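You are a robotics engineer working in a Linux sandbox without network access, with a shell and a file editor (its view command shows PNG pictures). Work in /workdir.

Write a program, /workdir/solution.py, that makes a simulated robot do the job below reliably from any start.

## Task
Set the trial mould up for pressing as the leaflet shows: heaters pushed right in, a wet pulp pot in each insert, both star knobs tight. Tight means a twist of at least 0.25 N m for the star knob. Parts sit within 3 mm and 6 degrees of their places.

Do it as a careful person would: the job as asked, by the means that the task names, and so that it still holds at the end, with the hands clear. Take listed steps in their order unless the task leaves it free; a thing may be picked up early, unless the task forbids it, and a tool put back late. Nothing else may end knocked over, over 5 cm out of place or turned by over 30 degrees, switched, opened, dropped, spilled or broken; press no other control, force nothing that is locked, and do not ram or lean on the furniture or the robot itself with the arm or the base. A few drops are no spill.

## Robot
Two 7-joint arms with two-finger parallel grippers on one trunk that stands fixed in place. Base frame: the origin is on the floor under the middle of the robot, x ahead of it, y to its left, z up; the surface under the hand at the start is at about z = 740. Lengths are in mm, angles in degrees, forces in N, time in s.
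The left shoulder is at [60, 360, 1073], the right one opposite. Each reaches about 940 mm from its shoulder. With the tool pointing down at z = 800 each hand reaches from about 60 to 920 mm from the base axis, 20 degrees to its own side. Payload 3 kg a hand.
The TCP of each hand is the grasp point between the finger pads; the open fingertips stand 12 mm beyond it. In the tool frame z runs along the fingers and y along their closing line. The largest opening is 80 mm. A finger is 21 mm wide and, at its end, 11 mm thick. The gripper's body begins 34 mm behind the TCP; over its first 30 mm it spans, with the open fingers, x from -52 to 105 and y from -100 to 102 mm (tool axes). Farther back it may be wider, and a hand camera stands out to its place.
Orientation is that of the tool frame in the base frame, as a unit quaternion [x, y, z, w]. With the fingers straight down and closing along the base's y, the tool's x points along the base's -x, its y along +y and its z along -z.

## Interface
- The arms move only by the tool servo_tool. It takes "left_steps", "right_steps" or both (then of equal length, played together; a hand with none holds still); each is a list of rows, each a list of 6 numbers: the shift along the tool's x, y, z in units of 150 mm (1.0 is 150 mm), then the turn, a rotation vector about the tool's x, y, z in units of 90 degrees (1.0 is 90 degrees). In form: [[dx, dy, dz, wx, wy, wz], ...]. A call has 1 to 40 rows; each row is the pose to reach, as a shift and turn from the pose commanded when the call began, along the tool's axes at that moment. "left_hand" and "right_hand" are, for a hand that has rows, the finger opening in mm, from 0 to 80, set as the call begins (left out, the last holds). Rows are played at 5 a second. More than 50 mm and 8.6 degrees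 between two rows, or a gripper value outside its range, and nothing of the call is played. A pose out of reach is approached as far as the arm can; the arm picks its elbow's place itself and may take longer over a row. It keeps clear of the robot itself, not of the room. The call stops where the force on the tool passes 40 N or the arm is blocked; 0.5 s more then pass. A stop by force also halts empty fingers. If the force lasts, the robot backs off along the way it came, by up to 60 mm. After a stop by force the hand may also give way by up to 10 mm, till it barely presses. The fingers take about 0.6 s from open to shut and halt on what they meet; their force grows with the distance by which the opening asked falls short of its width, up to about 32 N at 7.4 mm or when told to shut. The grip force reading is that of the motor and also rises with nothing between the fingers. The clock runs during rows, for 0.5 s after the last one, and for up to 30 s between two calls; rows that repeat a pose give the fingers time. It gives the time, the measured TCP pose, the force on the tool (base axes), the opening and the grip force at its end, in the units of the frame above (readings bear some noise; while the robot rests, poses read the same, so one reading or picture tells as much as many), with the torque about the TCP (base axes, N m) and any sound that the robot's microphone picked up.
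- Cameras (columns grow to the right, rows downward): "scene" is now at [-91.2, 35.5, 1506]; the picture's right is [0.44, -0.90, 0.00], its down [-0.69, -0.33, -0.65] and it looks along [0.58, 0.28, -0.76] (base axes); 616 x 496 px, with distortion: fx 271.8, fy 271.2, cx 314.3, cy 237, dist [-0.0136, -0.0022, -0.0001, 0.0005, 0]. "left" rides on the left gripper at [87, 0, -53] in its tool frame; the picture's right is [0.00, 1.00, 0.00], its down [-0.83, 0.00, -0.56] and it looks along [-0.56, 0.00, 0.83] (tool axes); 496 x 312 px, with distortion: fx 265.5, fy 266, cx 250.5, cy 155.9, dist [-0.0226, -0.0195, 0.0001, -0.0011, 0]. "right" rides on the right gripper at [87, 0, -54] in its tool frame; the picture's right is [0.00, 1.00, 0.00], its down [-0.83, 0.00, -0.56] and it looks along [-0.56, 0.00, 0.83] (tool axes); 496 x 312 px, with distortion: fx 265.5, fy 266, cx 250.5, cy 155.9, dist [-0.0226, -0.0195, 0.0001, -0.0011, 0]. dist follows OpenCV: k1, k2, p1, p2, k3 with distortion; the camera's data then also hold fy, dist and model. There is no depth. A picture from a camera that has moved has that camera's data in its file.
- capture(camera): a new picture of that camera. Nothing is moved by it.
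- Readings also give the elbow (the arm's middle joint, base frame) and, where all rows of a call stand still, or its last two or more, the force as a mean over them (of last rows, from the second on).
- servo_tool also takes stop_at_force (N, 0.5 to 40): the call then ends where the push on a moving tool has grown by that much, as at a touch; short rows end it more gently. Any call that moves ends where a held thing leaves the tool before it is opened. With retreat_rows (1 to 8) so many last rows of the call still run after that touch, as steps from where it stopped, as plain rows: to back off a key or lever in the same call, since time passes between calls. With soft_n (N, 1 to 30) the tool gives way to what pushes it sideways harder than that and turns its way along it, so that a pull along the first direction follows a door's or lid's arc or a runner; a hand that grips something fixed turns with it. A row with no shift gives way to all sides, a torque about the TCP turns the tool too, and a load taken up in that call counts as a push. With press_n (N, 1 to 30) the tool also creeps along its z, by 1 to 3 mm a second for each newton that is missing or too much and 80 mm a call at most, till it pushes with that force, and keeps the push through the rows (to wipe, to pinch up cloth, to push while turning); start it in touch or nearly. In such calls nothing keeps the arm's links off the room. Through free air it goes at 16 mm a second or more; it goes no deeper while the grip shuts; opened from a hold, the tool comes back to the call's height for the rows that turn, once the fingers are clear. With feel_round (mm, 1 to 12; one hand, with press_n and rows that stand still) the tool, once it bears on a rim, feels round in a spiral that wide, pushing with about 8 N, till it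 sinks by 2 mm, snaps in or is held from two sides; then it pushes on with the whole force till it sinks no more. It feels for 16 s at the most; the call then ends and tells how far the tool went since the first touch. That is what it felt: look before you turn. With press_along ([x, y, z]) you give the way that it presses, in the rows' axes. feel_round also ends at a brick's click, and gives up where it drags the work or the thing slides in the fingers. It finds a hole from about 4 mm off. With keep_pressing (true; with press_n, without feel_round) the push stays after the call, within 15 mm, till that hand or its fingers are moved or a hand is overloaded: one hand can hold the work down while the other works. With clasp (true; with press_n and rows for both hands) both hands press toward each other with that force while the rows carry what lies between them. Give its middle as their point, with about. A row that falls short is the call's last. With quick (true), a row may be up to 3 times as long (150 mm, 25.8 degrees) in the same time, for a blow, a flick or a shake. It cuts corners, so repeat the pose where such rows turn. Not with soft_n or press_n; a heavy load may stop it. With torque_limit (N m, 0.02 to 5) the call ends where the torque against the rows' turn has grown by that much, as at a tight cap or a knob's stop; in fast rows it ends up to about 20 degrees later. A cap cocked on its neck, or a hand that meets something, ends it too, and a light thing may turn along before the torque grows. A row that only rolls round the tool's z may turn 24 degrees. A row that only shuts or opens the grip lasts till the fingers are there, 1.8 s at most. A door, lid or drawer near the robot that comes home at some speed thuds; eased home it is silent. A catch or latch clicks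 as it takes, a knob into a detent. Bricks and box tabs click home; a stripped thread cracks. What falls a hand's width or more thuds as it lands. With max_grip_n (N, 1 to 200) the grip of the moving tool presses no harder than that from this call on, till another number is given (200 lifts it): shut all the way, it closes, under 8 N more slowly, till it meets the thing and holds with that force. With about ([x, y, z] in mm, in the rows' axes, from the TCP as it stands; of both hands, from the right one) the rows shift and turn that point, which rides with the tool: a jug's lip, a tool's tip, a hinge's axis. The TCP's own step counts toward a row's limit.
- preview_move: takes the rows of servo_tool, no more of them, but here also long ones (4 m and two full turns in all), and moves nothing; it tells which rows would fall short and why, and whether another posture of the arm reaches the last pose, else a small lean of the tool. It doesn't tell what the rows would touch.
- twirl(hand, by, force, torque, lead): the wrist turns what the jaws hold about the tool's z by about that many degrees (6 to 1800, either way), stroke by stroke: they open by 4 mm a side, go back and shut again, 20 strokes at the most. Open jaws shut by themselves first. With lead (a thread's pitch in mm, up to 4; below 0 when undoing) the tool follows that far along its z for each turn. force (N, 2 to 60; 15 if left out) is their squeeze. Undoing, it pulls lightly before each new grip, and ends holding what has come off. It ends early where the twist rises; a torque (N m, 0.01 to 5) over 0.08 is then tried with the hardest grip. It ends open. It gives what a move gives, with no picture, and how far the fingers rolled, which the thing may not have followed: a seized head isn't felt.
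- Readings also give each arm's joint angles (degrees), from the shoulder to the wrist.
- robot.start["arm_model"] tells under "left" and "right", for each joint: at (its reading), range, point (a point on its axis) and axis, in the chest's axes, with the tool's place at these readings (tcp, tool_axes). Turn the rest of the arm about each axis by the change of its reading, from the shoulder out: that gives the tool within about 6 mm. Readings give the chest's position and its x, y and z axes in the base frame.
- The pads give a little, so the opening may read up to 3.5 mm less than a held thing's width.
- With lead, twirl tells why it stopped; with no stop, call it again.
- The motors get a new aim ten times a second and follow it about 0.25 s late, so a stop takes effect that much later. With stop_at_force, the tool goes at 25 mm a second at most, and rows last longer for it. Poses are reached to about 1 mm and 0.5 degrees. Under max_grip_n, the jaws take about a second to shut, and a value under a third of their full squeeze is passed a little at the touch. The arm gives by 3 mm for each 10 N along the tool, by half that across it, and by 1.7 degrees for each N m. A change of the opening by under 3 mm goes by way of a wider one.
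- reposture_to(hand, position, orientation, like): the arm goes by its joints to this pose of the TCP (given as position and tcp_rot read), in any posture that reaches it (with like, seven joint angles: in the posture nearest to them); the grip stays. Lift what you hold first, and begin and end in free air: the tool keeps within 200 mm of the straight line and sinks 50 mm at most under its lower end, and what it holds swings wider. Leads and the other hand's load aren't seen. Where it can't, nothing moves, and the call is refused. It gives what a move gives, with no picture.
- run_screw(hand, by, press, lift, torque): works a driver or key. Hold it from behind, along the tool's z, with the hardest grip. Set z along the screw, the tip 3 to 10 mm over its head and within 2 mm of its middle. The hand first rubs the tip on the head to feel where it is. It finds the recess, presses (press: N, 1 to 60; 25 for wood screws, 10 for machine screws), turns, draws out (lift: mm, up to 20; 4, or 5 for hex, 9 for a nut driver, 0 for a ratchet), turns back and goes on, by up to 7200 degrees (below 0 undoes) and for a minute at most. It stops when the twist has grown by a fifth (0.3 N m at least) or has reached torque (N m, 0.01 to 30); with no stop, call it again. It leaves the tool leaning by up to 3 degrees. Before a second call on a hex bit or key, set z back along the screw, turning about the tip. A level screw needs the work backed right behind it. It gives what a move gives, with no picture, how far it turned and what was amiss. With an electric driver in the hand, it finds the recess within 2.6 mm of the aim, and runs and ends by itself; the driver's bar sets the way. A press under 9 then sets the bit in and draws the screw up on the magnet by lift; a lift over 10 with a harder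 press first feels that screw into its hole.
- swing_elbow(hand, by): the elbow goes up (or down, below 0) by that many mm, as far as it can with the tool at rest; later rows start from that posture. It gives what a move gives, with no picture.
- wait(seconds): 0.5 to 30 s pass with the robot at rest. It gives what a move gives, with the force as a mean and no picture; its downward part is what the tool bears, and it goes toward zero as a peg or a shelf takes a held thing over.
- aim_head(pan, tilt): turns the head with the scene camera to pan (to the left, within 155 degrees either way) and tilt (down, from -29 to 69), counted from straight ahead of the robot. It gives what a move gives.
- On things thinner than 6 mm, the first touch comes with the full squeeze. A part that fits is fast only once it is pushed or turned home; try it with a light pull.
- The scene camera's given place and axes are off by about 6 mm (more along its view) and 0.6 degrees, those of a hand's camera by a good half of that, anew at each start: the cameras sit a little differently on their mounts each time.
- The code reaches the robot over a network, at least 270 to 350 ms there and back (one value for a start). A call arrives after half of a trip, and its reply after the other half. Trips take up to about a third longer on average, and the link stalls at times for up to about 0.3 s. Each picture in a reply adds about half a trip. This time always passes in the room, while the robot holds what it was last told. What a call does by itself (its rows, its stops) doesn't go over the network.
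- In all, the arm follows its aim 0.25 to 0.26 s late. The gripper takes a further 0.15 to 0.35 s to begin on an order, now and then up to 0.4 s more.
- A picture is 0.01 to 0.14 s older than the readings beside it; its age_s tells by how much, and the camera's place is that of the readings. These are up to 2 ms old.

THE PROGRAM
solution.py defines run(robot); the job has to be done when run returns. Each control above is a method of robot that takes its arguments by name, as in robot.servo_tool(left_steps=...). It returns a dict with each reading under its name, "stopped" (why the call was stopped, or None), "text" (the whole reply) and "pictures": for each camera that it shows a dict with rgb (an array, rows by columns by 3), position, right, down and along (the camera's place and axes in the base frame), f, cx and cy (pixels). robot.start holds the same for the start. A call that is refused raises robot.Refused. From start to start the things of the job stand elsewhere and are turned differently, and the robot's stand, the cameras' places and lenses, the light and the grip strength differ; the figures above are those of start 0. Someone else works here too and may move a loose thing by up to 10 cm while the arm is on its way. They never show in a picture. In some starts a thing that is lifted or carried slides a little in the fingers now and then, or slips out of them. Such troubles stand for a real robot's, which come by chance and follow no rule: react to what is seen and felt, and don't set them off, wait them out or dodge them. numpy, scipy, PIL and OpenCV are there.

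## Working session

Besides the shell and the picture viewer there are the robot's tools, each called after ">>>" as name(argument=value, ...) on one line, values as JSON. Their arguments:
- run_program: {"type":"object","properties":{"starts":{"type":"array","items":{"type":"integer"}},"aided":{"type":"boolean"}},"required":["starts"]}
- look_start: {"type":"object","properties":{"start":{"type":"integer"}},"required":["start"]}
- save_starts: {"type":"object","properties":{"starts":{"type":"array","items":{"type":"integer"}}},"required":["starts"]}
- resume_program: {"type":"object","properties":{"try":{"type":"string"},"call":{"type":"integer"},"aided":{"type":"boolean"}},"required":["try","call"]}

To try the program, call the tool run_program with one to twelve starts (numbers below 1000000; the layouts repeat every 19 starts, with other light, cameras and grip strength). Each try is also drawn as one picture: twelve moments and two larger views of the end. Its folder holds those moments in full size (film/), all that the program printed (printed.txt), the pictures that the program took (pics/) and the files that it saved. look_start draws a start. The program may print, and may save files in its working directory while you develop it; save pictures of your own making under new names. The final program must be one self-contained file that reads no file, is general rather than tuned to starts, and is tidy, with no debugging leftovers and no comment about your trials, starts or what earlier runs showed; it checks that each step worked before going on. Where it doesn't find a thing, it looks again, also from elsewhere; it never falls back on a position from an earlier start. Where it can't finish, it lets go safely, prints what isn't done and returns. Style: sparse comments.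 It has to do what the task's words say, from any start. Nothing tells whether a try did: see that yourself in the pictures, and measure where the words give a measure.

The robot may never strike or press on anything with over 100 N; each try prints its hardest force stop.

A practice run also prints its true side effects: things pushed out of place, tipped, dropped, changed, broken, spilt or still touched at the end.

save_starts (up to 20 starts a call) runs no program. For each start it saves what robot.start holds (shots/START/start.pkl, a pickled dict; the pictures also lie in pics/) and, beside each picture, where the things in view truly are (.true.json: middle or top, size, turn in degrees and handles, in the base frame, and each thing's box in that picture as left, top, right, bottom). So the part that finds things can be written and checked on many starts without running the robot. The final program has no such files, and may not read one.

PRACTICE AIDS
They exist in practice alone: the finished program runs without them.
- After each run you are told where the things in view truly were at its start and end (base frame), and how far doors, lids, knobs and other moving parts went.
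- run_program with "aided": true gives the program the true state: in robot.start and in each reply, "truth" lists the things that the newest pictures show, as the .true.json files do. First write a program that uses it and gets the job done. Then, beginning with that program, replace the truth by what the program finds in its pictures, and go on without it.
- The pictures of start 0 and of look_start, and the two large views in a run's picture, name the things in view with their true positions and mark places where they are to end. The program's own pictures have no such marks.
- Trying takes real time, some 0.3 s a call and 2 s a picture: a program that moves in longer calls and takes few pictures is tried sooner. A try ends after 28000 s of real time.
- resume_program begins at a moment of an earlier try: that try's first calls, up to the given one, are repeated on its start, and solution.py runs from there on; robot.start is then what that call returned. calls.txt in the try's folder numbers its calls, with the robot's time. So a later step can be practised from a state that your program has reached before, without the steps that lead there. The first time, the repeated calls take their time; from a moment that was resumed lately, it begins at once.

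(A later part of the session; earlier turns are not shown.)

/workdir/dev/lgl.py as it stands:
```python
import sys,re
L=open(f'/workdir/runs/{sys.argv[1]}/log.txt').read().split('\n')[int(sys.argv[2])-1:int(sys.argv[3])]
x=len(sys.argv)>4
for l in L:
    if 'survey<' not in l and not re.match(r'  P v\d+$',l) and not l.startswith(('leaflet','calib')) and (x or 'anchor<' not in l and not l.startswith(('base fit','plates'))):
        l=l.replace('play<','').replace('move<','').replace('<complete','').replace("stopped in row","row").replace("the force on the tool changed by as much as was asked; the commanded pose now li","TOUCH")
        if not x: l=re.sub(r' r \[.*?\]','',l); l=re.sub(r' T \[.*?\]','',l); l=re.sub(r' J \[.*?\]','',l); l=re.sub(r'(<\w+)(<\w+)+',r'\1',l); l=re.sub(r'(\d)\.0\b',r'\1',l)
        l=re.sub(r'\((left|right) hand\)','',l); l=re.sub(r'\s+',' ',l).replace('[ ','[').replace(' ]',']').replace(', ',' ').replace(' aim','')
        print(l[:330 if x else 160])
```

```bash
cd /workdir && python3 dev/lgl.py 028_start34 1 400 | grep -v "^ P v\|survey" | cut -c1-140 | head -24; grep "SAY" runs/028_start35/log.txt | sed 's/clock.*left_gripper_force//' | cut -c1-330
```

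```text
BENCH [505.04 150.31 0.] 0 [('heater' [327 -35 764] 9 0 0) ('heater' [335 -92 764] 9 0 0) ('heater' [343 -151 764] 11 0 0) ('sensor' [661 6 
grasp left punch plate [647.18 445.13 788.47 -105.15 0.22 -8.98] 0 63
 M 54.4 r travel<park [400. -500. 980.] -0 0 0 d [0.3 -0.4 0.5] F [0.7 -0.4 -0.5] w 19.7 0.1 
 M 59.2 l travel<pick [657.8 442.5 857.6] -105 0 -9 d [0.6 -0.4 -1.6] F [-0.9 0.8 0.4] w 33.8 0 
 M 62.6 l glide<rise [657.8 442.5 967.6] -105 0 -9 d [-1. 0.2 0.7] F [-0.4 0.2 -0.1] w 33.8 0.1 
sight punch plate [658.98 441.84 765.89] [0.29 -0.09 -0.2] 0.7 [75.04 0.04 65.47]
grasp left punch plate [647.25 444.97 788.16 -104.96 -0. -8.47] 0 86
 M 66 l travel<pick [657.2 442.3 857.4] -105 0 -8 d [-0.1 0.6 0.6] F [-0.2 -0.2 -0.5] w 33.8 0 
 M 69.5 l glide<rise [657.2 442.3 967.4] -105 0 -8 d [0.4 -1.8 -1.1] F [-0.2 -0.4 -0.3] w 33.8 0 
sight punch plate [659.15 441.83 765.73] [0.17 -0.01 -0.16] 0.67 [75.04 -0.15 65.25]
grasp left punch plate [647.34 444.98 787.96 -104.96 -0. -8.25] 0 86
 M 73.2 l travel<pick [657. 442.4 857.2] -105 0 -8 d [1.3 1.2 -0.5] F [-0.1 0.1 0.6] w 33.8 0 
 M 76.7 l glide<rise [657. 442.4 967.2] -105 0 -8 d [0.9 0.2 -0.8] F [0.7 -0.4 0.5] w 33.8 0.1 
sight punch plate [658.99 443.25 765.4] [-0.15 1.43 -0.33] 0.7 [75.02 -0.23 65.24]
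grasp left punch plate [647.18 446.42 787.62 -104.98 0. -8.24] 0 86
 M 80.2 l travel<pick [656.9 443.8 856.9] -105 0 -8 d [0.1 -0.6 -0.9] F [-0.4 -0.2 -0.2] w 33.8 0 
 M 83.6 l glide<rise [656.9 443.8 966.9] -105 0 -8 d [-1.1 -2.2 0.7] F [-0.1 -1.1 -0.8] w 33.8 0.1 
sight punch plate [658.56 441.43 765.82] [-0.44 -1.82 0.42] 0.68 [75.02 0.08 65.45]
grasp left punch plate [646.82 444.57 788.08 -104.98 0. -8.45] 0 86
 M 87 l travel<pick [656.8 441.9 857.3] -105 0 -8 d [0.1 0.8 -0.1] F [0.9 0.9 0.4] w 33.8 0.1 
 M 90.4 l glide<rise [656.8 441.9 967.3] -105 0 -8 d [0.6 -0.6 -1.1] F [0.4 0.5 -0.5] w 33.8 0 
sight punch plate [658.53 442.27 765.66] [-0.03 0.84 -0.16] 0.64 [75.01 -0.15 65.25]
grasp left punch plate [646.72 445.43 787.88 -104.99 -0. -8.25] 0 86
 M 93.7 l travel<pick [656.4 442.8 857.2] -105 0 -8 d [0.5 -0.2 -0.9] F [-0.2 -0.2 -0.3] w 33.8 0 
SAY TRIAL 0 4 0 [([398.0, 87.0, 769.0], -90.0, 90)]
SAY touch [-132.87  -64.    768.  ]
SAY felt [-132.98  -60.88  770.18] [ 0.34 -0.46 -0.23] : 0.1|left_joint angles: [-28.4, -11.0, -12.9, 145.4, -3.5, 45.6, -38.7]|left_elbow: [67.3, 385.6, 1400.2]|right_position: [370.5, 88.8, 774.6]|right_tcp [([407.0, 90.0, 774.0], -89.0, 93)]
SAY out [-135.78  -60.59  773.38] [-0.11  0.11  0.11]
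SAY TRIAL 3 -4 0 [([397.0, 88.0, 763.0], -89.0, 93)]
SAY touch [-129.17  -61.    760.  ]
SAY felt [-113.67  -61.96  759.88] [-0.57 -0.46 -0.  ] : 0.0|left_joint angles: [-28.4, -11.0, -12.9, 145.4, -3.5, 45.6, -38.7]|left_elbow: [67.3, 385.6, 1400.2]|right_position: [389.8, 87.7, 764.3]|right_tcp_ [([425.0, 87.0, 762.0], -90.0, 93)]
SAY soft [-111.07  -63.06  759.78] [-0.69 -0.8  -0.23] [([428.0, 87.0, 762.0], -90.0, 93)]
SAY out [-142.28  -61.49  760.38] [-0.8  -0.46 -0.23]
SAY TRIAL 0 0 -4 [([396.0, 86.0, 764.0], -90.0, 89)]
SAY touch [-130.07  -64.    764.  ]
SAY felt [-61.67 -62.81 764.28] [-0.32 -4.13  2.51] : 0.1|left_joint angles: [-28.4, -11.0, -12.9, 145.4, -3.5, 45.6, -38.7]|left_elbow: [67.3, 385.6, 1400.2]|right_position: [441.8, 86.8, 768.7]|right_t [([477.0, 86.0, 764.0], -90.0, 90)]
SAY out [-138.98  -55.29  764.78] [-2.48 -4.51  1.85]
SAY TRIAL 0 -7 0 [([397.0, 85.0, 760.0], -89.0, 94)]
SAY touch [-129.47  -64.    757.  ]
SAY felt [-62.57 -63.81 762.58] [ 0.66 -3.09  0.93] : 0.1|left_joint angles: [-28.4, -11.0, -12.9, 145.4, -3.5, 45.6, -38.7]|left_elbow: [67.3, 385.6, 1400.2]|right_position: [440.9, 85.8, 767.0]|right_ [([477.0, 86.0, 764.0], -89.0, 90)]
SAY out [-141.37  -63.69  762.38] [ 0.66 -3.09  0.93]
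SAY TRIAL 0 0 3 [([397.0, 86.0, 768.0], -89.0, 96)]
SAY touch [-130.87  -64.    764.  ]
SAY felt [-129.27  -64.28  756.98] [ 0.21  2.86 -0.69] : 0.2|left_joint angles: [-28.4, -11.0, -12.9, 145.4, -3.5, 45.6, -38.7]|left_elbow: [67.3, 385.6, 1400.2]|right_position: [374.2, 85.4, 761.4]|right_ [([408.0, 85.0, 765.0], -87.0, 102)]
SAY out [-139.97  -65.09  759.28] [-0.13  2.98 -0.46]
SAY TRIAL -3 0 -3 [([396.0, 83.0, 769.0], -89.0, 96)]
SAY touch [-129.97  -67.    764.  ]
SAY felt [-130.08  -61.18  765.38] [ 0.36 -3.79 -0.45] : 0.0|left_joint angles: [-28.3, -11.0, -12.9, 145.4, -3.5, 45.6, -38.7]|left_elbow: [67.3, 385.6, 1400.2]|right_position: [373.4, 88.5, 769.8]|right [([407.0, 89.0, 770.0], -88.0, 96)]
SAY out [-137.58  -60.69  767.58] [ 0.01 -3.21 -0.23]
SAY TRIAL 0 0 0 [([395.0, 86.0, 771.0], -88.0, 100)]
SAY touch [-130.57  -64.    764.  ]
SAY felt [-127.28  -58.78  767.98] [ 0.23 -0.   -0.34] : 0.1|left_joint angles: [-28.3, -11.0, -12.9, 145.4, -3.5, 45.6, -38.7]|left_elbow: [67.3, 385.6, 1400.2]|right_position: [376.2, 90.9, 772.4]|right_t [([408.0, 91.0, 778.0], -87.0, 107)]
SAY soft [-125.28  -59.28  766.88] [ 0.35 -0.35 -0.69] [([409.0, 90.0, 778.0], -85.0, 111)]
SAY out [-141.88  -61.19  765.28] [ 0.46 -0.35 -0.69]
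```

```bash
cd /workdir; ls; wc -l src/*.py dev/*.py; cat src/a_core.py
```

```text
dev
old
pics
runs
shots
solution.py
src
start0
tmp
    87 src/a_core.py
   215 src/b_view.py
    56 src/c_calib.py
   388 src/d_find.py
   208 src/e_bench.py
   233 src/f_arm.py
   475 src/g_job.py
    10 dev/build.py
    23 dev/dbg.py
     6 dev/ed.py
    14 dev/ex1.py
    15 dev/ex10.py
    42 dev/ex11.py
    35 dev/ex12.py
    17 dev/ex13.py
    11 dev/ex14.py
    13 dev/ex15.py
    22 dev/ex16.py
    13 dev/ex17.py
    10 dev/ex18.py
    17 dev/ex19.py
    29 dev/ex2.py
    36 dev/ex20.py
    14 dev/ex3.py
    28 dev/ex4.py
    30 dev/ex5.py
    46 dev/ex6.py
    22 dev/ex7.py
    39 dev/ex8.py
    26 dev/ex9.py
    38 dev/ld.py
    11 dev/lg.py
     9 dev/lgl.py
    35 dev/lib0.py
    50 dev/lib1.py
    16 dev/mont.py
     6 dev/pr.py
     8 dev/show.py
     5 dev/st.py
    49 dev/vis0.py
  2407 total
"""Sets the trial mould up for pressing, in the leaflet's order: heaters, sensor,
inserts, pots, stop sleeves, punch plate, star knobs. Millimetres and degrees."""
from dataclasses import dataclass, replace
from itertools import product

import cv2
import numpy as np
from scipy import ndimage
from scipy.optimize import least_squares
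from scipy.spatial.transform import Rotation

TABLE = 740.0
EX, EY, EZ = np.eye(3)


def vec(*values):
    return np.array(values, float)


def at_height(point, z):
    return vec(point[0], point[1], z)


def norm(v):
    return float(np.linalg.norm(v))


def wrap(angle, period=360.0):
    return (angle + period / 2) % period - period / 2


def turn(rotvec):
    return Rotation.from_rotvec(rotvec, degrees=True).as_matrix()


def rotvec(matrix):
    return Rotation.from_matrix(matrix).as_rotvec(degrees=True)


def heading(yaw):
    return vec(np.cos(np.radians(yaw)), np.sin(np.radians(yaw)), 0)


def bearing(v):
    return float(np.degrees(np.arctan2(v[1], v[0])))


def tool_axes(yaw, lean=0.0, roll=0.0):
    """Fingers down with the camera looking toward `yaw`; a lean tips them that way, a roll to its left."""
    return Rotation.from_euler("ZXY", (yaw, roll, -lean), degrees=True).as_matrix() * (-1, 1, -1)


def tool_angles(axes):
    yaw, roll, pitch = Rotation.from_matrix(axes * (-1, 1, -1)).as_euler("ZXY", degrees=True)
    return vec(yaw, -pitch, roll)


def shifted(pose, shift):
    """A pose is x, y, z, yaw, lean and roll."""
    return np.r_[pose[:3] + shift, pose[3:]]


def circle(centre, radius, n, u=EX, v=EY):
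    """Points on a circle, and their tangents."""
    a = np.arange(n)[:, None] * 2 * np.pi / n
    return centre + radius * (np.cos(a) * u + np.sin(a) * v), np.cos(a) * v - np.sin(a) * u


def segment(a, b, n):
    a, b = vec(*a), vec(*b)
    return a + (np.arange(n)[:, None] + 0.5) / n * (b - a), np.tile((b - a) / norm(b - a), (n, 1))


def join(curves):
    return np.vstack([c[0] for c in curves]), np.vstack([c[1] for c in curves])


def corners(low, high):
    return np.array([(x, y, z) for x in (low[0], high[0]) for y in (low[1], high[1])
                     for z in (low[2], high[2])], float)


def drum(foot, radius, height):
    ring = circle(foot, radius, 16)[0]
    return np.vstack([ring, ring + height * EZ])
```

```bash
cd /workdir; cat src/b_view.py src/c_calib.py
```

```text
# ---------------------------------------------------------------- pictures

def edge_field(tone, blur):
    """Edge strength (0 to 1) and doubled gradient angle, as complex numbers."""
    down, across = np.gradient(cv2.GaussianBlur(tone, (0, 0), blur), axis=(0, 1))
    field = ((down + 1j * across) ** 2).sum(-1)
    return (field / (np.abs(field) + 0.03 ** 2)).astype(np.complex64)


class View:
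    """A hand camera's picture, placed by the tool's pose and the camera's mount."""

    def __init__(self, picture, tcp, axes, opening, mount):
        self.rgb = cv2.GaussianBlur(picture["rgb"].astype(np.float32), (0, 0), 0.5)
        self.height, self.width = self.rgb.shape[:2]
        self.focal = vec(picture["f"], picture.get("fy", picture["f"]))
        self.middle = vec(picture["cx"], picture["cy"])
        self.dist = picture.get("dist", [0.0] * 5)
        self.tcp, self.tool, self.opening = tcp, axes, opening
        self.place(mount)

    def place(self, mount):
        self.eye = self.tcp + self.tool @ mount[0]
        self.axes = self.tool @ mount[1]
        self.clear = np.ones((self.height, self.width), np.uint8)
        for side in (-1, 1):
            for inner, outer, back, front in ((0, 16, -14, 13), (4, 29, -36, -8)):
                box = corners((-11.5, side * (self.opening / 2 + inner - 1), back),
                              (11.5, side * (self.opening / 2 + outer), front))
                self.paint(self.clear, self.tcp + box @ self.tool.T)

    def set_tint(self, tint):
        """Lightness, and redness and blueness against green, all relative to the table."""
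        red, green, blue = np.moveaxis(np.log(self.rgb + 6) - tint.astype(np.float32), -1, 0)
        self.tone = np.dstack([green, red - green, blue - green])
        self.fields = [np.dstack([f.real, f.imag]) for f in (edge_field(self.tone, blur) for blur in (0.7, 1.4))]

    def support(self, points, tangents):
        """How well the picture's edges run along a model's (1 at best), and the share in sight."""
        pixels = self.project(points)
        du, dv = (self.project(points + 0.2 * tangents) - pixels).T
        doubled = 2 * np.arctan2(du, dv)
        field = self.fields[norm(points[0] - self.eye) < 190]
        agreement = -(self.sample(field, pixels) * np.c_[np.cos(doubled), np.sin(doubled)]).sum(1)
        facing = tangents.any(1)
        seen = self.sees(points) & facing
        return agreement[seen].sum() / max(seen.sum(), 1), seen.sum() / max(facing.sum(), 1)

    def paint(self, mask, solid, value=0):
        hull = cv2.convexHull(np.clip(self.project(solid), -2000, 2000).astype(np.int32))
        cv2.fillConvexPoly(mask, hull, value)

    def project(self, points):
        q = (points - self.eye) @ self.axes
        depth = np.maximum(q[..., 2], 1.0)
        x, y = q[..., 0] / depth, q[..., 1] / depth
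        k1, k2, p1, p2, k3 = self.dist
        r2 = np.minimum(x * x + y * y, 1.6)
        gain = 1 + r2 * (k1 + r2 * (k2 + r2 * k3))
        u = x * gain + 2 * p1 * x * y + p2 * (r2 + 2 * x * x)
        v = y * gain + p1 * (r2 + 2 * y * y) + 2 * p2 * x * y
        return np.stack([u, v], -1) * self.focal + self.middle

    def ray(self, pixel):
        matrix = np.array([[self.focal[0], 0, self.middle[0]], [0, self.focal[1], self.middle[1]], [0, 0, 1]])
        x, y = cv2.undistortPoints(vec(*pixel).reshape(1, 1, 2), matrix, vec(*self.dist)).ravel()
        return self.axes @ vec(x, y, 1)

    def on_level(self, pixel, z):
        ray = self.ray(pixel)
        return self.eye + ray * (z - self.eye[2]) / min(ray[2], -1e-3)

    def sample(self, image, pixels, smooth=cv2.INTER_LINEAR):
        flat = pixels.ndim == 2
        grid = np.clip(pixels[None] if flat else pixels, -9, 2000).astype(np.float32)
        out = cv2.remap(image, grid[..., 0], grid[..., 1], smooth, borderMode=cv2.BORDER_REPLICATE)
        return out[0] if flat else out

    def sees(self, points, mask=None):
        pixels = self.project(points)
        inside = (pixels > 2).all(-1) & (pixels < (self.width - 3, self.height - 3)).all(-1)
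        return inside & (self.sample(self.clear if mask is None else mask, pixels, cv2.INTER_NEAREST) > 0)

    def colour(self, points):
        return self.sample(self.rgb, self.project(points))

    def edges(self, points, tangents, reach):
        """The picture's edges within `reach` pixels of model edges: places, normals, validity."""
        pixels = self.project(points)
        along = self.project(points + 0.2 * tangents) - pixels
        along /= np.linalg.norm(along, axis=1, keepdims=True) + 1e-9
        normal = np.c_[-along[:, 1], along[:, 0]]
        offsets = np.arange(-reach - 1, reach + 1.01, 0.25)
        line = pixels[:, None] + offsets[:, None] * normal[:, None]
        profile = sum(self.sample(self.rgb, line + k * along[:, None], cv2.INTER_CUBIC) for k in (-0.7, 0, 0.7)) / 3
        slope = np.linalg.norm(profile[:, 4:] - profile[:, :-4], axis=2)
        offsets = offsets[2:-2]
        peaks = (slope[:, 1:-1] >= slope[:, :-2]) & (slope[:, 1:-1] > slope[:, 2:])
        score = slope[:, 1:-1] * peaks * np.exp(-0.5 * (offsets[1:-1] / reach) ** 2)
        rows, best = np.arange(len(points)), score.argmax(1) + 1
        before, peak, after = slope[rows, best - 1], slope[rows, best], slope[rows, best + 1]
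        shift = offsets[best] + 0.125 * (before - after) / np.minimum(before - 2 * peak + after, -1e-6)
        return pixels + shift[:, None] * normal, normal, score.max(1) > 5


def fit_edges(views, model, guess, spread, reaches=(4, 2, 1.5), masks=None):
    """Moves a model's edges onto the pictures' edges.

    model(view, parameters) gives points and tangents (zero where hidden); spread is the guess's uncertainty.
    Returns the parameters, the share of the visible edges that fit, and their number."""
    guess = vec(*guess)
    best, share, count = guess, 0.0, 0
    for reach in reaches:
        matches, visible = [], 0
        for i, view in enumerate(views):
            points, tangents = model(view, best)
            found, normal, valid = view.edges(points, tangents, reach)
            seen = view.sees(points, masks and masks[i]) & tangents.any(1)
            visible += seen.sum()
            matches.append((view, valid & seen, found[valid & seen], normal[valid & seen]))
        if sum(len(m[2]) for m in matches) < 6:
            return best, 0.0, 0

        def misfit(p):
            return np.concatenate([((view.project(model(view, p)[0][used]) - found) * normal).sum(1)
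                                   for view, used, found, normal in matches])

        def cost(p):
            error, scale = misfit(p), 0.3 * reach
            robust = np.sign(error) * scale * np.sqrt(np.log1p((error / scale) ** 2))
            return np.r_[robust, (p - guess) / spread]

        best = guess + least_squares(lambda d: cost(guess + d), best - guess, max_nfev=15).x
        count = int((np.abs(misfit(best)) < 1.0).sum())
        share = count / visible
    return best, share, count


def table_tint(views):
    points = Grid(vec(560, 250, TABLE), (180, 420), 8).points
    tones = np.log(np.vstack([view.colour(points)[view.sees(points)] for view in views]) + 6)
    return np.median(tones - tones[:, 1:2], axis=0) + np.median(tones[:, 1])


COLOURS = {
    "table": lambda light, red, blue: (abs(red + blue) < 0.10) & (abs(red - blue) < 0.08),
    "brass": lambda light, red, blue: (red - blue > 0.33) & (blue < -0.14) | (light > 0.55) & (blue < -0.06) & (red > -0.05),
    "pulp": lambda light, red, blue: (abs(red - 0.17) < 0.07) & (abs(blue) < 0.045) & (light > -0.4),
    "blue": lambda light, red, blue: (blue > 0.2) & (blue - red > 0.3),
    "green": lambda light, red, blue: (red < -0.17) & (blue < -0.12),
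    "red": lambda light, red, blue: (red > 0.33) & (blue > -0.1),
    "pale": lambda light, red, blue: (abs(red - 0.13) < 0.09) & (abs(blue - 0.08) < 0.1) & (red + blue > 0.11) & (light > -0.35),
    "steel": lambda light, red, blue: (abs(red - 0.11) < 0.09) & (blue > 0.03) & (blue < 0.2) & (red - blue < 0.07),
    "black": lambda light, red, blue: (light < -0.2) & (red + blue > 0.07) & (abs(red - blue) < 0.25),
}


def coloured(tone, colour):
    return COLOURS[colour](*np.moveaxis(tone, -1, 0))


class Grid:
    """Level raster, with x along its rows and y along its columns."""

    def __init__(self, centre, half, step):
        self.step = step
        x, y = (c + np.arange(-h, h + 1e-6, step) for c, h in zip(centre, np.broadcast_to(half, 2)))
        self.points = np.stack(np.broadcast_arrays(x[:, None], y[None], centre[2]), -1).astype(float)

    def total(self, field, offsets, weights=None):
        """At each cell, the weighted sum of a field over a pattern of offsets."""
        cells = np.rint(offsets[:, :2] / self.step).astype(int)
        rim = np.abs(cells).max()
        padded = np.pad(field, rim)
        rows, columns = field.shape
        out = np.zeros_like(field)
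        for k, (i, j) in enumerate(cells + rim):
            part = padded[i:i + rows, j:j + columns]
            out += part if weights is None else part * weights[k]
        return out

    def peaks(self, score, least, apart):
        size = 2 * int(apart / self.step) + 1
        cells = np.argwhere((score >= least) & (score == ndimage.maximum_filter(score, size)))
        return sorted(map(tuple, cells), key=lambda cell: -score[cell])


class Level:
    """A picture laid out on a level plane, where patterns of edges and colours are sought."""

    def __init__(self, view, grid):
        self.grid = grid
        self.seen = view.sees(grid.points).astype(np.float32)
        self.tone = view.sample(view.tone, view.project(grid.points))
        self.edge = self.seen * edge_field(self.tone, 0.9)

    def blank(self, view, solid):
        """Leaves out what a known solid covers."""
        mask = np.ones_like(view.clear)
        view.paint(mask, solid)
        outside = view.sees(self.grid.points, mask)
        self.seen *= outside
        self.edge *= outside

    def edge_score(self, points, tangents):
        """How well edges run along the pattern (1 at best), and the share of it in sight."""
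        weights = (-(tangents[:, 0] - 1j * tangents[:, 1]) ** 2).astype(np.complex64)
        seen = self.grid.total(self.seen, points)
        return self.grid.total(self.edge, points, weights).real / np.maximum(seen, 1), seen / len(points)

    def colour_score(self, points, colour):
        hits = self.grid.total(coloured(self.tone, colour) * self.seen, points)
        return hits / np.maximum(self.grid.total(self.seen, points), 1)


NOMINAL_MOUNT = (vec(86.6, 0, -53.5), turn(-34.3 * EY) @ np.c_[EY, -EX, EZ])
PAD_FACE, PAD_TIP, PAD_BACK, PAD_OUTER, FINGER_OUTER = 9.0, 10.5, -4.7, 9.4, 14.4


def finger_edges(opening, extra):
    edges = []
    for side in (-1, 1):
        def point(out, z):
            return PAD_FACE, side * (opening / 2 + extra + out), z
        edges += [segment(point(PAD_OUTER, PAD_BACK + 3), point(PAD_OUTER, PAD_TIP - 2), 8),
                  segment(point(FINGER_OUTER, PAD_BACK + 3), point(FINGER_OUTER, PAD_TIP - 2), 5),
                  segment(point(2.5, PAD_TIP), point(PAD_OUTER - 1, PAD_TIP), 7),
                  segment(point(6.5, PAD_BACK), point(PAD_OUTER - 1, PAD_BACK), 3)]
    return join(edges)


def rough_camera_shift(views):
    """Slides a pattern of dark pads and light fingers over the pictures."""
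    y, z = np.meshgrid(np.arange(-80, 80.1, 0.5), np.arange(-22, 32.1, 0.5))
    plane = np.stack([np.full_like(y, PAD_FACE), y, z], -1)
    sums = [cv2.integral(np.log(view.colour(view.tcp + plane @ view.tool.T).mean(-1) + 10)) for view in views]
    dy, dz = np.meshgrid(np.arange(-11, 11.1, 0.5), np.arange(-13, 13.1, 0.5))

    def contrast(table, opening, stretch):
        def mean(y0, y1, z0, z1):
            a, b = (np.rint((v + dy + 80) * 2).astype(int) for v in np.sort((opening / 2 + vec(y0, y1)) * stretch))
            c, d = (np.rint((v + dz + 22) * 2).astype(int) for v in (z0, z1))
            return (table[d, b] - table[d, a] - table[c, b] + table[c, a]) / ((b - a) * (d - c))
        low, high = PAD_BACK, PAD_TIP
        return (2 * (mean(10, 14, low + 1, high - 1) - mean(6, 9.5, low + 1, high - 1))
                + mean(7, 9.5, low - 3, low - 0.5) - mean(7, 9.5, low + 0.5, low + 3)
                + np.maximum(mean(2, 9, high + 0.5, high + 3) - mean(2, 9, high - 3, high - 0.5), 0))

    scales = np.arange(0.88, 1.121, 0.01)
    scores = np.array([sum(contrast(table, view.opening, side * scale) for view, table in zip(views, sums)
                           for side in (-1, 1)) for scale in scales])
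    k, row, column = np.unravel_index(scores.argmax(), scores.shape)
    pad = vec(PAD_FACE, 0, (PAD_TIP + PAD_BACK) / 2)
    return (pad - NOMINAL_MOUNT[0]) - (pad + vec(0, dy[row, column], dz[row, column]) - NOMINAL_MOUNT[0]) / scales[k]


def calibrate(views):
    """The camera's true mount, from the fingers in pictures placed with the nominal one."""
    place, axes = NOMINAL_MOUNT

    def model(view, p):
        points, tangents = finger_edges(view.opening, p[6])
        back = turn(p[3:6])
        return view.tcp + (place + (points - place - p[:3]) @ back) @ view.tool.T, tangents @ back @ view.tool.T

    p, share, _ = fit_edges(views, model, np.r_[rough_camera_shift(views), 0, 0, 0, 0],
                            vec(3, 3, 3, 0.3, 0.3, 0.3, 0.1), (3, 2, 1.5), [np.ones_like(v.clear) for v in views])
    DBG.log("calib", p, share)  #DBG
    return (place + p[:3], turn(p[3:6]) @ axes) if share > 0.6 else None
```

```bash
cd /workdir; cat src/d_find.py
```

```text
# ---------------------------------------------------------------- parts

@dataclass(frozen=True)
class Kind:
    name: str
    count: int
    radius: float         # half of what the fingers hold
    height: float
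    grip: float           # TCP above the part's place
    opening: float
    flanks: tuple = ()    # straight runs of a turned part: from (along, radius) to (along, radius)
    arcs: tuple = ()      # (along, radius) of the edges round it
    rims: tuple = ()      # radii of the round edges on its top
    colours: tuple = ()   # (radius, colour) on its top


HEATER = Kind("heater", 3, 9, 9, 3.5, 36, ((-13, 8.87, 12.7, 8.87), (13, 6, 82, 6)),
              ((-8.14, 9.22), (-4.35, 9.22), (12.7, 8.87), (82.1, 5.5)))
SENSOR = Kind("sensor", 1, 7.5, 38, 28, 36, ((0, 3, 11, 3), (11, 7, 38, 7)), ((11, 7), (38, 6.8)),
              (6.8,), ((3.5, "green"),))
INSERT = Kind("insert", 3, 26, 40, 30, 72, ((0, 26, 40, 26),), ((0, 25.6), (40, 25.6)),
              (20, 25.6), ((23, "brass"), (16, "brass")))
POT = Kind("pot", 3, 24, 32, 31, 66, ((0, 15, 29, 20), (29, 24, 32, 24)), ((0, 15), (32, 24)),
           (18.4, 24), ((21.2, "pulp"),))
SLEEVE = Kind("sleeve", 2, 12.5, 36, 30, 45, ((0, 12.2, 36, 12.2),), ((0, 12), (36, 12)),
              (8.1, 12), ((10, "blue"),))
PLATE = Kind("punch plate", 1, 24, 0, -6.5, 62)
KNOB = Kind("star knob", 2, 19, 17, 14, 56, ((0, 19, 17, 19),), (), (4.4, 8.6), ((6.5, "brass"), (13, "black")))
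ROUND = SENSOR, INSERT, POT, SLEEVE, KNOB

CRADLE_AXIS = 764.0
HEATER_RESTS = (CRADLE_AXIS, 0.0), (TABLE + 9, 2.0)  # height and pitch, in the cradle and on the table
PUNCHES, PUNCH_DEPTH, PUNCH_TIP = (-64, 0, 64), 39.0, 10.5


@dataclass(eq=False)
class Part:
    """`place` is a round part's foot, a heater's head, or the middle of the plate's top face."""
    kind: Kind
    place: np.ndarray
    yaw: float = 0.0
    pitch: float = 0.0
    roll: float = 0.0
    score: float = 1.0

    @property
    def axes(self):
        return Rotation.from_euler("ZYX", (self.yaw, self.pitch, self.roll), degrees=True).as_matrix()

    @property
    def axis(self):
        return self.axes[:, 2 if self.kind in ROUND else 0]

    @property
    def middle(self):
        return self.place + self.axis * (self.kind.height / 2 if self.kind in ROUND else 0)

    @property
    def tipped(self):
        return self.axes[2, 2] < 0.85

    def rings(self, margin=0.0, spacing=100.0):
        u, v = (self.axes[:, :2] if self.kind in ROUND else self.axes[:, 1:]).T
        stations = [station for a, ra, b, rb in self.kind.flanks
                    for station in np.linspace((a - margin, ra), (b + margin, rb), int((b - a) / spacing) + 2)]
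        return np.vstack([circle(self.place + along * self.axis, r + margin, 8 + 4 * int(r / 6), u, v)[0]
                          for along, r in stations])

    def solid(self, margin=0.0):
        """Points whose hull holds the part."""
        if self.kind is not PLATE:
            return self.rings(margin)
        x, y = 126 + margin, 24 + margin
        tips = corners((-77, -PUNCH_TIP, -PUNCH_DEPTH), (77, PUNCH_TIP, -PUNCH_DEPTH))
        return self.place + np.vstack([corners((-x, -y, -10 - margin), (x, y, margin)), tips]) @ self.axes.T

    def top(self):
        """Points all over the part's upper side."""
        if self.kind is HEATER or self.kind in ROUND and self.tipped:
            return self.rings(spacing=8)
        if self.kind is PLATE:
            face = Grid(np.zeros(3), (126, 24), 6).points.reshape(-1, 3)
            tips = [circle(vec(x, 0, -PUNCH_DEPTH), PUNCH_TIP, 8)[0] for x in PUNCHES]
            points = np.vstack([face, face - 10 * EZ, *tips])
        else:
            points = np.vstack([circle(self.kind.height * EZ, r, int(1.5 * r) + 4)[0]
                                for r in np.arange(self.kind.radius, 0, -7)])
        return self.place + points @ self.axes.T

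    def on_table(self):
        return replace(self, place=self.place + (TABLE - self.solid()[:, 2].min()) * EZ)


def distinct(parts, apart):
    kept = []
    for part in sorted(parts, key=lambda p: -p.score):
        if all(norm((part.middle - other.middle)[:2]) > apart for other in kept):
            kept.append(part)
    return kept


def field_of_view(view, z, step, reach=330):
    """A raster over what a picture shows of a level, out to `reach` from under the camera."""
    coarse = Grid(at_height(view.eye, z), reach, 10).points
    shown = coarse[view.sees(coarse) & (np.linalg.norm((coarse - view.eye)[..., :2], axis=-1) < reach)]
    low, high = shown.min(0), shown.max(0)
    return Grid((low + high) / 2, (high - low)[:2] / 2 + 20, step)


def rim_edges(kind, foot):
    return join([circle(foot + kind.height * EZ, r, 16 + int(r)) for r in kind.rims])


def find_round(view, kind, foot=TABLE, around=None, span=20, least=0.68):
    """Upright parts of a kind with their foot at a given height."""
    top, step = foot + kind.height, 1.0 if kind.radius < 20 else 1.5
    grid = field_of_view(view, top, step) if around is None else Grid(at_height(around, top), span + 30, step)
    level = Level(view, grid)
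    colour = np.mean([level.colour_score(circle(0, r, 16)[0], c) for r, c in kind.colours], axis=0)
    if colour.max() < 0.6:
        return []
    edge, seen = level.edge_score(*rim_edges(kind, np.zeros(3)))
    score = edge * np.minimum(colour / 0.8, 1) * (colour > 0.6) * (seen > 0.6) * np.sqrt(seen)
    parts = [Part(kind, at_height(grid.points[cell], foot), score=float(score[cell]))
             for cell in grid.peaks(score, least, 8)]
    return [p for p in distinct(parts, max(1.6 * kind.radius, 24)) if around is None or norm((p.place - around)[:2]) < span]


def refine_round(views, part):
    place, share, _ = fit_edges(views, lambda view, p: rim_edges(part.kind, at_height(p, part.place[2])),
                                part.place[:2], 3.0, (3, 1.5))
    return Part(part.kind, at_height(place, part.place[2]), score=share)


def facing_frame(view, point, axis):
    """Across an axis as the camera sees it, and from the axis toward the camera."""
    side = np.cross(axis, view.eye - point)
    side /= norm(side)
    return side, np.cross(side, axis)


def outline(view, part, length=np.inf):
    """The edges of a turned part that lies on its side, up to a length along it."""
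    kind, axis = part.kind, part.axis
    side, front = facing_frame(view, part.place, axis)
    distance, along = (view.eye - part.place) @ np.c_[front, axis]
    edges = []
    for (a, ra, b, rb), sign in product(kind.flanks, (-1, 1)):
        out = sign * np.sqrt(1 - min(rb / distance, 1) ** 2) * side + rb / distance * front
        if b < length:
            edges.append(segment(part.place + (a + 1) * axis + ra * out, part.place + (b - 1) * axis + rb * out,
                                 min(14, int((b - a) / 2.5) + 1)))
    angles = np.radians(np.linspace(-60, 60, 9))[:, None]
    edges += [(part.place + station * axis + r * (np.cos(angles) * front + np.sin(angles) * side),
               np.cos(angles) * side - np.sin(angles) * front) for station, r in kind.arcs if station < length]
    for r in kind.rims:
        points, tangents = circle(part.place + kind.height * axis, r, 12, side, front)
        edges.append((points, tangents * (along - kind.height > 0.3 * distance)))
    return join(edges)


def refine_lying(view, part, spread, length=np.inf):
    """Fits place, yaw and pitch, within the given uncertainties."""
    p, share, _ = fit_edges([view], lambda _, q: outline(view, Part(part.kind, q[:3], *q[3:]), length),
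                            (*part.place, part.yaw, part.pitch), vec(*spread), (3, 2, 1.5))
    return Part(part.kind, p[:3], *p[3:], score=share)


def blobs(view, mask, z, least, most):
    """The middle pixels of patches whose area, if they are at the height z, is within bounds."""
    _, _, stats, centres = cv2.connectedComponentsWithStats(mask * view.clear)
    for area, pixel in zip(stats[1:, cv2.CC_STAT_AREA], centres[1:]):
        distance = norm(view.on_level(pixel, z) - view.eye)
        if distance < 480 and least < area * (distance / view.focal[0]) ** 2 < most:
            yield pixel


def rate_heater(view, heater, length=np.inf):
    score, seen = view.support(*outline(view, heater, length))
    front = facing_frame(view, heater.place, heater.axis)[1]
    tone = view.sample(view.tone, view.project(heater.place + 9 * front + vec(-6.3, 0, 4, 8)[:, None] * heater.axis))
    white = coloured(tone[1:], "pale") & (tone[1:, 0] > tone[0, 0] + 0.15)
    return float(score * seen * white.mean())


def find_heaters(view):
    """Heaters, by their red bands. Only from close by do their height and pitch show."""
    def guess(z, yaw, pitch=0.0):
        front = facing_frame(view, view.on_level(band, z + 6), heading(yaw))[1]
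        heater = Part(HEATER, view.on_level(band, z + 7 * front[2]) - 7 * front + 6.3 * heading(yaw), yaw, pitch)
        return replace(heater, score=rate_heater(view, heater))

    found, redness = [], view.tone[..., 1]
    bands = coloured(view.tone, "red") & (redness > 0.6 * ndimage.maximum_filter(redness, 13))
    for band in blobs(view, bands, CRADLE_AXIS + 6, 12, 170):
        rough = max((guess(CRADLE_AXIS, yaw) for yaw in range(-180, 180, 6)), key=lambda heater: heater.score)
        if rough.score < 0.2:
            continue
        close = norm(rough.place - view.eye) < 185
        attitudes = product((749, 757, 765, 773), (-10, 0, 10)) if close else [(CRADLE_AXIS, 0)]
        guesses = [max((guess(z, rough.yaw + yaw, pitch) for yaw in range(-9, 10, 3)), key=lambda heater: heater.score)
                   for z, pitch in attitudes]
        fits = [refine_lying(view, heater, (5, 5, 6, 4, 6) if close else (3, 3, 0.1, 3, 0.1))
                for heater in sorted(guesses, key=lambda heater: -heater.score)[:3]]
        best = max(fits, key=lambda heater: heater.score)
        for z, pitch in HEATER_RESTS if close else ():
            if abs(best.place[2] - z) < 4.5 and abs(best.pitch - pitch) < 4:
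                place = view.on_level(view.project(best.place), z)
                best = refine_lying(view, Part(HEATER, place, best.yaw, pitch), (3, 3, 0.1, 3, 0.1))
        found.append(replace(best, score=rate_heater(view, best)))
    return distinct([heater for heater in found if heater.score > 0.35], 15)


def find_lying(view, kind):
    """Round parts that have fallen over on the table."""
    return []


def plate_face():
    border = [segment((-122, y, 0), (122, y, 0), 24) for y in (-23.8, 23.8)]
    border += [segment((x, -21, 0), (x, 21, 0), 8) for x in (-125.7, 125.7)]
    marks = [circle(vec(x, 0, 0), r, 12) for x, r in ((-110, 8.3), (-64, 4.5), (0, 4.5), (64, 4.5), (110, 8.3))]
    return join(border), join(marks)


def plate_edges(view, p):
    axes = Part(PLATE, p[:3], *p[3:]).axes
    eye = (view.eye - p[:3]) @ axes
    facing = eye / norm(eye)
    border, (marks, tangents) = plate_face()
    edges = [(border[0], border[1] * ((eye[2] > 0) | ((border[0] * eye)[:, 1:2] > 23.7 ** 2))),
             (marks, tangents * (facing[2] > 0.45))]
    for side in (-1, 1):
        lower, tangents = segment((-122, 23.8 * side, -10), (122, 23.8 * side, -10), 16)
        edges.append((lower, tangents * (facing[1] * side > 0.35)))
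        for x in PUNCHES:
            out = side * heading(bearing(eye - x * EX) + 90)
            flank, tangents = segment(vec(x, 0, -20) + 15.3 * out, vec(x, 0, -34) + 12 * out, 6)
            edges.append((flank, tangents * (abs(eye[1]) > 1.8 * abs(eye[2]))))
    points, tangents = join(edges)
    return p[:3] + points @ axes.T, tangents @ axes.T


def match_pattern(level, pattern, inside, colour, yaws):
    """The best place and yaw on a level for a pattern of edges around a coloured area."""
    best = 0.0, None, None
    area = (coloured(level.tone, colour) * level.seen).sum() * level.grid.step ** 2
    for yaw in yaws if area > 1500 else ():
        back = turn(yaw * EZ).T
        edge, seen = level.edge_score(pattern[0] @ back, pattern[1] @ back)
        score = edge * np.sqrt(seen) * (seen > 0.55) * level.colour_score(inside @ back, colour)
        cell = np.unravel_index(score.argmax(), score.shape)
        if score[cell] > best[0]:
            best = float(score[cell]), level.grid.points[cell], float(yaw)
    return best


def refine_plate(views, part):
    spread = vec(4, 4, 1, 3, 0.5, 2) if part.tipped else vec(4, 4, 4, 3, 2, 2)
    p, share, count = fit_edges(views, plate_edges, (*part.place, part.yaw, part.pitch, part.roll), spread, (4, 2.5, 1.5))
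    return Part(PLATE, p[:3], *p[3:], score=share * min(1, count / 60))


def find_plate(views, keep_out):
    """The punch plate, lying on its punches or tipped onto a long edge; None if it isn't seen."""
    face = np.array([(x, y, 0) for x in range(-100, 101, 40) for y in (-15, 15)], float)
    rim = join([segment((-122, y, 0), (122, y, 0), 24) for y in (-4.6, 4.6)]
               + [segment((x, -3, 0), (x, 3, 0), 3) for x in (-126, 126)])
    for tipped in (False, True):
        pattern, inside = (rim, face[::2] * EX) if tipped else (join(plate_face()), face)
        guesses = []
        for view in views:
            level = Level(view, field_of_view(view, 786.0 if tipped else 782.0, 2.5))
            for solid in keep_out:
                level.blank(view, solid)
            score, place, yaw = match_pattern(level, pattern, inside, "steel", np.arange(-90, 90, 2.5))
            if score > 0.25 and tipped:
                guesses += [Part(PLATE, place - 14 * heading(a + 90) - 20 * EZ, a, 0, 65, score) for a in (yaw, yaw + 180)]
            elif score > 0.25:
                guesses.append(Part(PLATE, place, yaw, score=score))
        plates = [refine_plate(views, guess) for guess in sorted(guesses, key=lambda g: -g.score)[:6]]
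        DBG.log("plates", [(p.place.round(), round(p.score, 2), np.round([p.yaw, p.pitch, p.roll])) for p in plates])  #DBG
        best = max(plates, key=lambda plate: plate.score, default=None)
        if best and best.score > 0.6:
            return best
    return None


def misplacement(view, part):
    """How far from its place a picture shows a part; infinite if it isn't seen near there."""
    if part.kind is HEATER:
        drawn = [replace(part, place=part.place - out * part.axis) for out in np.arange(-2.0, 72.0)]
        best = max(drawn, key=lambda heater: rate_heater(view, heater, 13))
        best = refine_lying(view, best, (2, 2, 0.1, 0.1, 0.1), 13)
        places = [best.place] if rate_heater(view, best, 13) > 0.4 else []
    elif part.kind is PLATE:
        plate = refine_plate([view], part)
        places = [plate.place] if plate.score > 0.6 and norm(rotvec(plate.axes @ part.axes.T)) < 4 else []
    else:
        places = [refine_round([view], found).place
                  for found in find_round(view, part.kind, part.place[2], part.place, least=0.5)]
    DBG.log("misplaced", part.kind.name, [place - part.place for place in places])  #DBG
    return min((norm(place - part.place) for place in places), default=np.inf)


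# ---------------------------------------------------------------- the mould's base

BASE_TOP = 792.0
POCKETS, POSTS = (-64.0, 0.0, 64.0), (-110.0, 110.0)
# In the leaflet's order.
SEATS = {HEATER: [(-63.0, y, 764.0) for y in POCKETS], SENSOR: [(-38.0, -32.0, 781.0)],
         INSERT: [(0.0, y, 780.0) for y in POCKETS], POT: [(0.0, y, 794.0) for y in POCKETS],
         SLEEVE: [(0.0, y, BASE_TOP) for y in POSTS], PLATE: [(0.0, 0.0, 838.0)], KNOB: [(0.0, y, 838.0) for y in POSTS]}


def base_face(pockets):
    edges = [segment((x, -125, -0.7), (x, 125, -0.7), 24) for x in (-49.8, 49.8)]
    edges += [segment((-46, y, -0.7), (46, y, -0.7), 12) for y in (-129.6, 129.6)]
    edges += [circle(vec(x, y, 0), 4.7, 16) for x in (-37, 37) for y in (-116, 116)]
    return join(edges + [circle(vec(0, y, 0), 27.1, 24) for y in pockets])


class Base:
    """The mould's base: x runs along the heater bores, y along the row of pockets."""

    def __init__(self, centre, yaw):
        self.centre, self.yaw = at_height(centre, 0), yaw
        self.fitted, self.seats = [], dict(SEATS)

    def next_seat(self, kind):
        return next(seat for seat in self.seats[kind] if (kind, seat) not in self.fitted)

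    def put_off_lanes_near(self, points):
        self.seats[HEATER] = sorted(SEATS[HEATER], key=lambda seat: -sum(norm(self.point(*seat) - p) for p in points))

    def point(self, x, y, z):
        return self.centre + turn(self.yaw * EZ) @ vec(x, y, z)

    def local(self, point):
        return (point - self.centre) @ turn(self.yaw * EZ)

    def parts(self):
        return [Part(kind, self.point(*seat), yaw=self.yaw + 90 * (kind is PLATE)) for kind, seat in self.fitted]

    def solids(self, margin=0.0):
        """What stands on the base."""
        posts = [drum(self.point(0, y, BASE_TOP), 8 + margin, 55 + margin) for y in POSTS]
        return posts + [part.solid(margin) for part in self.parts() if part.kind is not HEATER]

    def block(self, margin=0.0):
        box = corners((-54 - margin, -132 - margin, TABLE), (54 + margin, 132 + margin, BASE_TOP + margin))
        return np.array([self.point(*corner) for corner in box])

    def top(self):
        face = Grid(vec(0, 0, BASE_TOP), (52, 130), 6.5).points.reshape(-1, 3) @ turn(self.yaw * EZ).T + self.centre
        posts = [circle(self.point(0, y, z), r, 8)[0] for y in POSTS for z, r in ((815, 8), (834, 8), (847, 4))]
        return np.vstack([face, *posts, *(part.top() for part in self.parts())])

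    def refit(self, views, reaches=(4, 2, 1.5)):
        """Corrects the pose from pictures; False where they don't show the base here."""
        face = base_face([y for y in POCKETS if not any(kind is INSERT and seat[1] == y for kind, seat in self.fitted)])
        masks = [view.clear.copy() for view in views]
        for view, mask in zip(views, masks):
            for solid in self.solids(2.5):
                view.paint(mask, solid)

        def model(view, p):
            back = turn(p[2] * EZ).T
            return face[0] @ back + vec(p[0], p[1], BASE_TOP + p[3]), face[1] @ back

        p, share, count = fit_edges(views, model, (*self.centre[:2], self.yaw, 0), vec(5, 5, 2, 0.5), reaches, masks)
        DBG.log("base fit", p, round(share, 2), count)  #DBG
        if share < 0.6 or count < 35:
            return False
        shift, twist = vec(p[0], p[1], 0) - self.centre, p[2] - self.yaw
        weight = 1.0 if norm(shift) > 2.5 or abs(twist) > 1 else min(count / 280, 1.0)
        self.centre, self.yaw = self.centre + weight * shift, self.yaw + weight * twist
        return True


def find_base(views, pockets=POCKETS):
    """Candidates for the base's pose, the best first."""
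    inside = np.array([(x, y, 0) for x in (-44, 44) for y in range(-100, 101, 25)], float)
    found = [match_pattern(Level(view, field_of_view(view, BASE_TOP, 2.5)), base_face(pockets), inside, "steel",
                           range(-45, 46, 3)) for view in views]
    return [(place, yaw) for score, place, yaw in sorted(found, key=lambda f: -f[0]) if score > 0.25]
```

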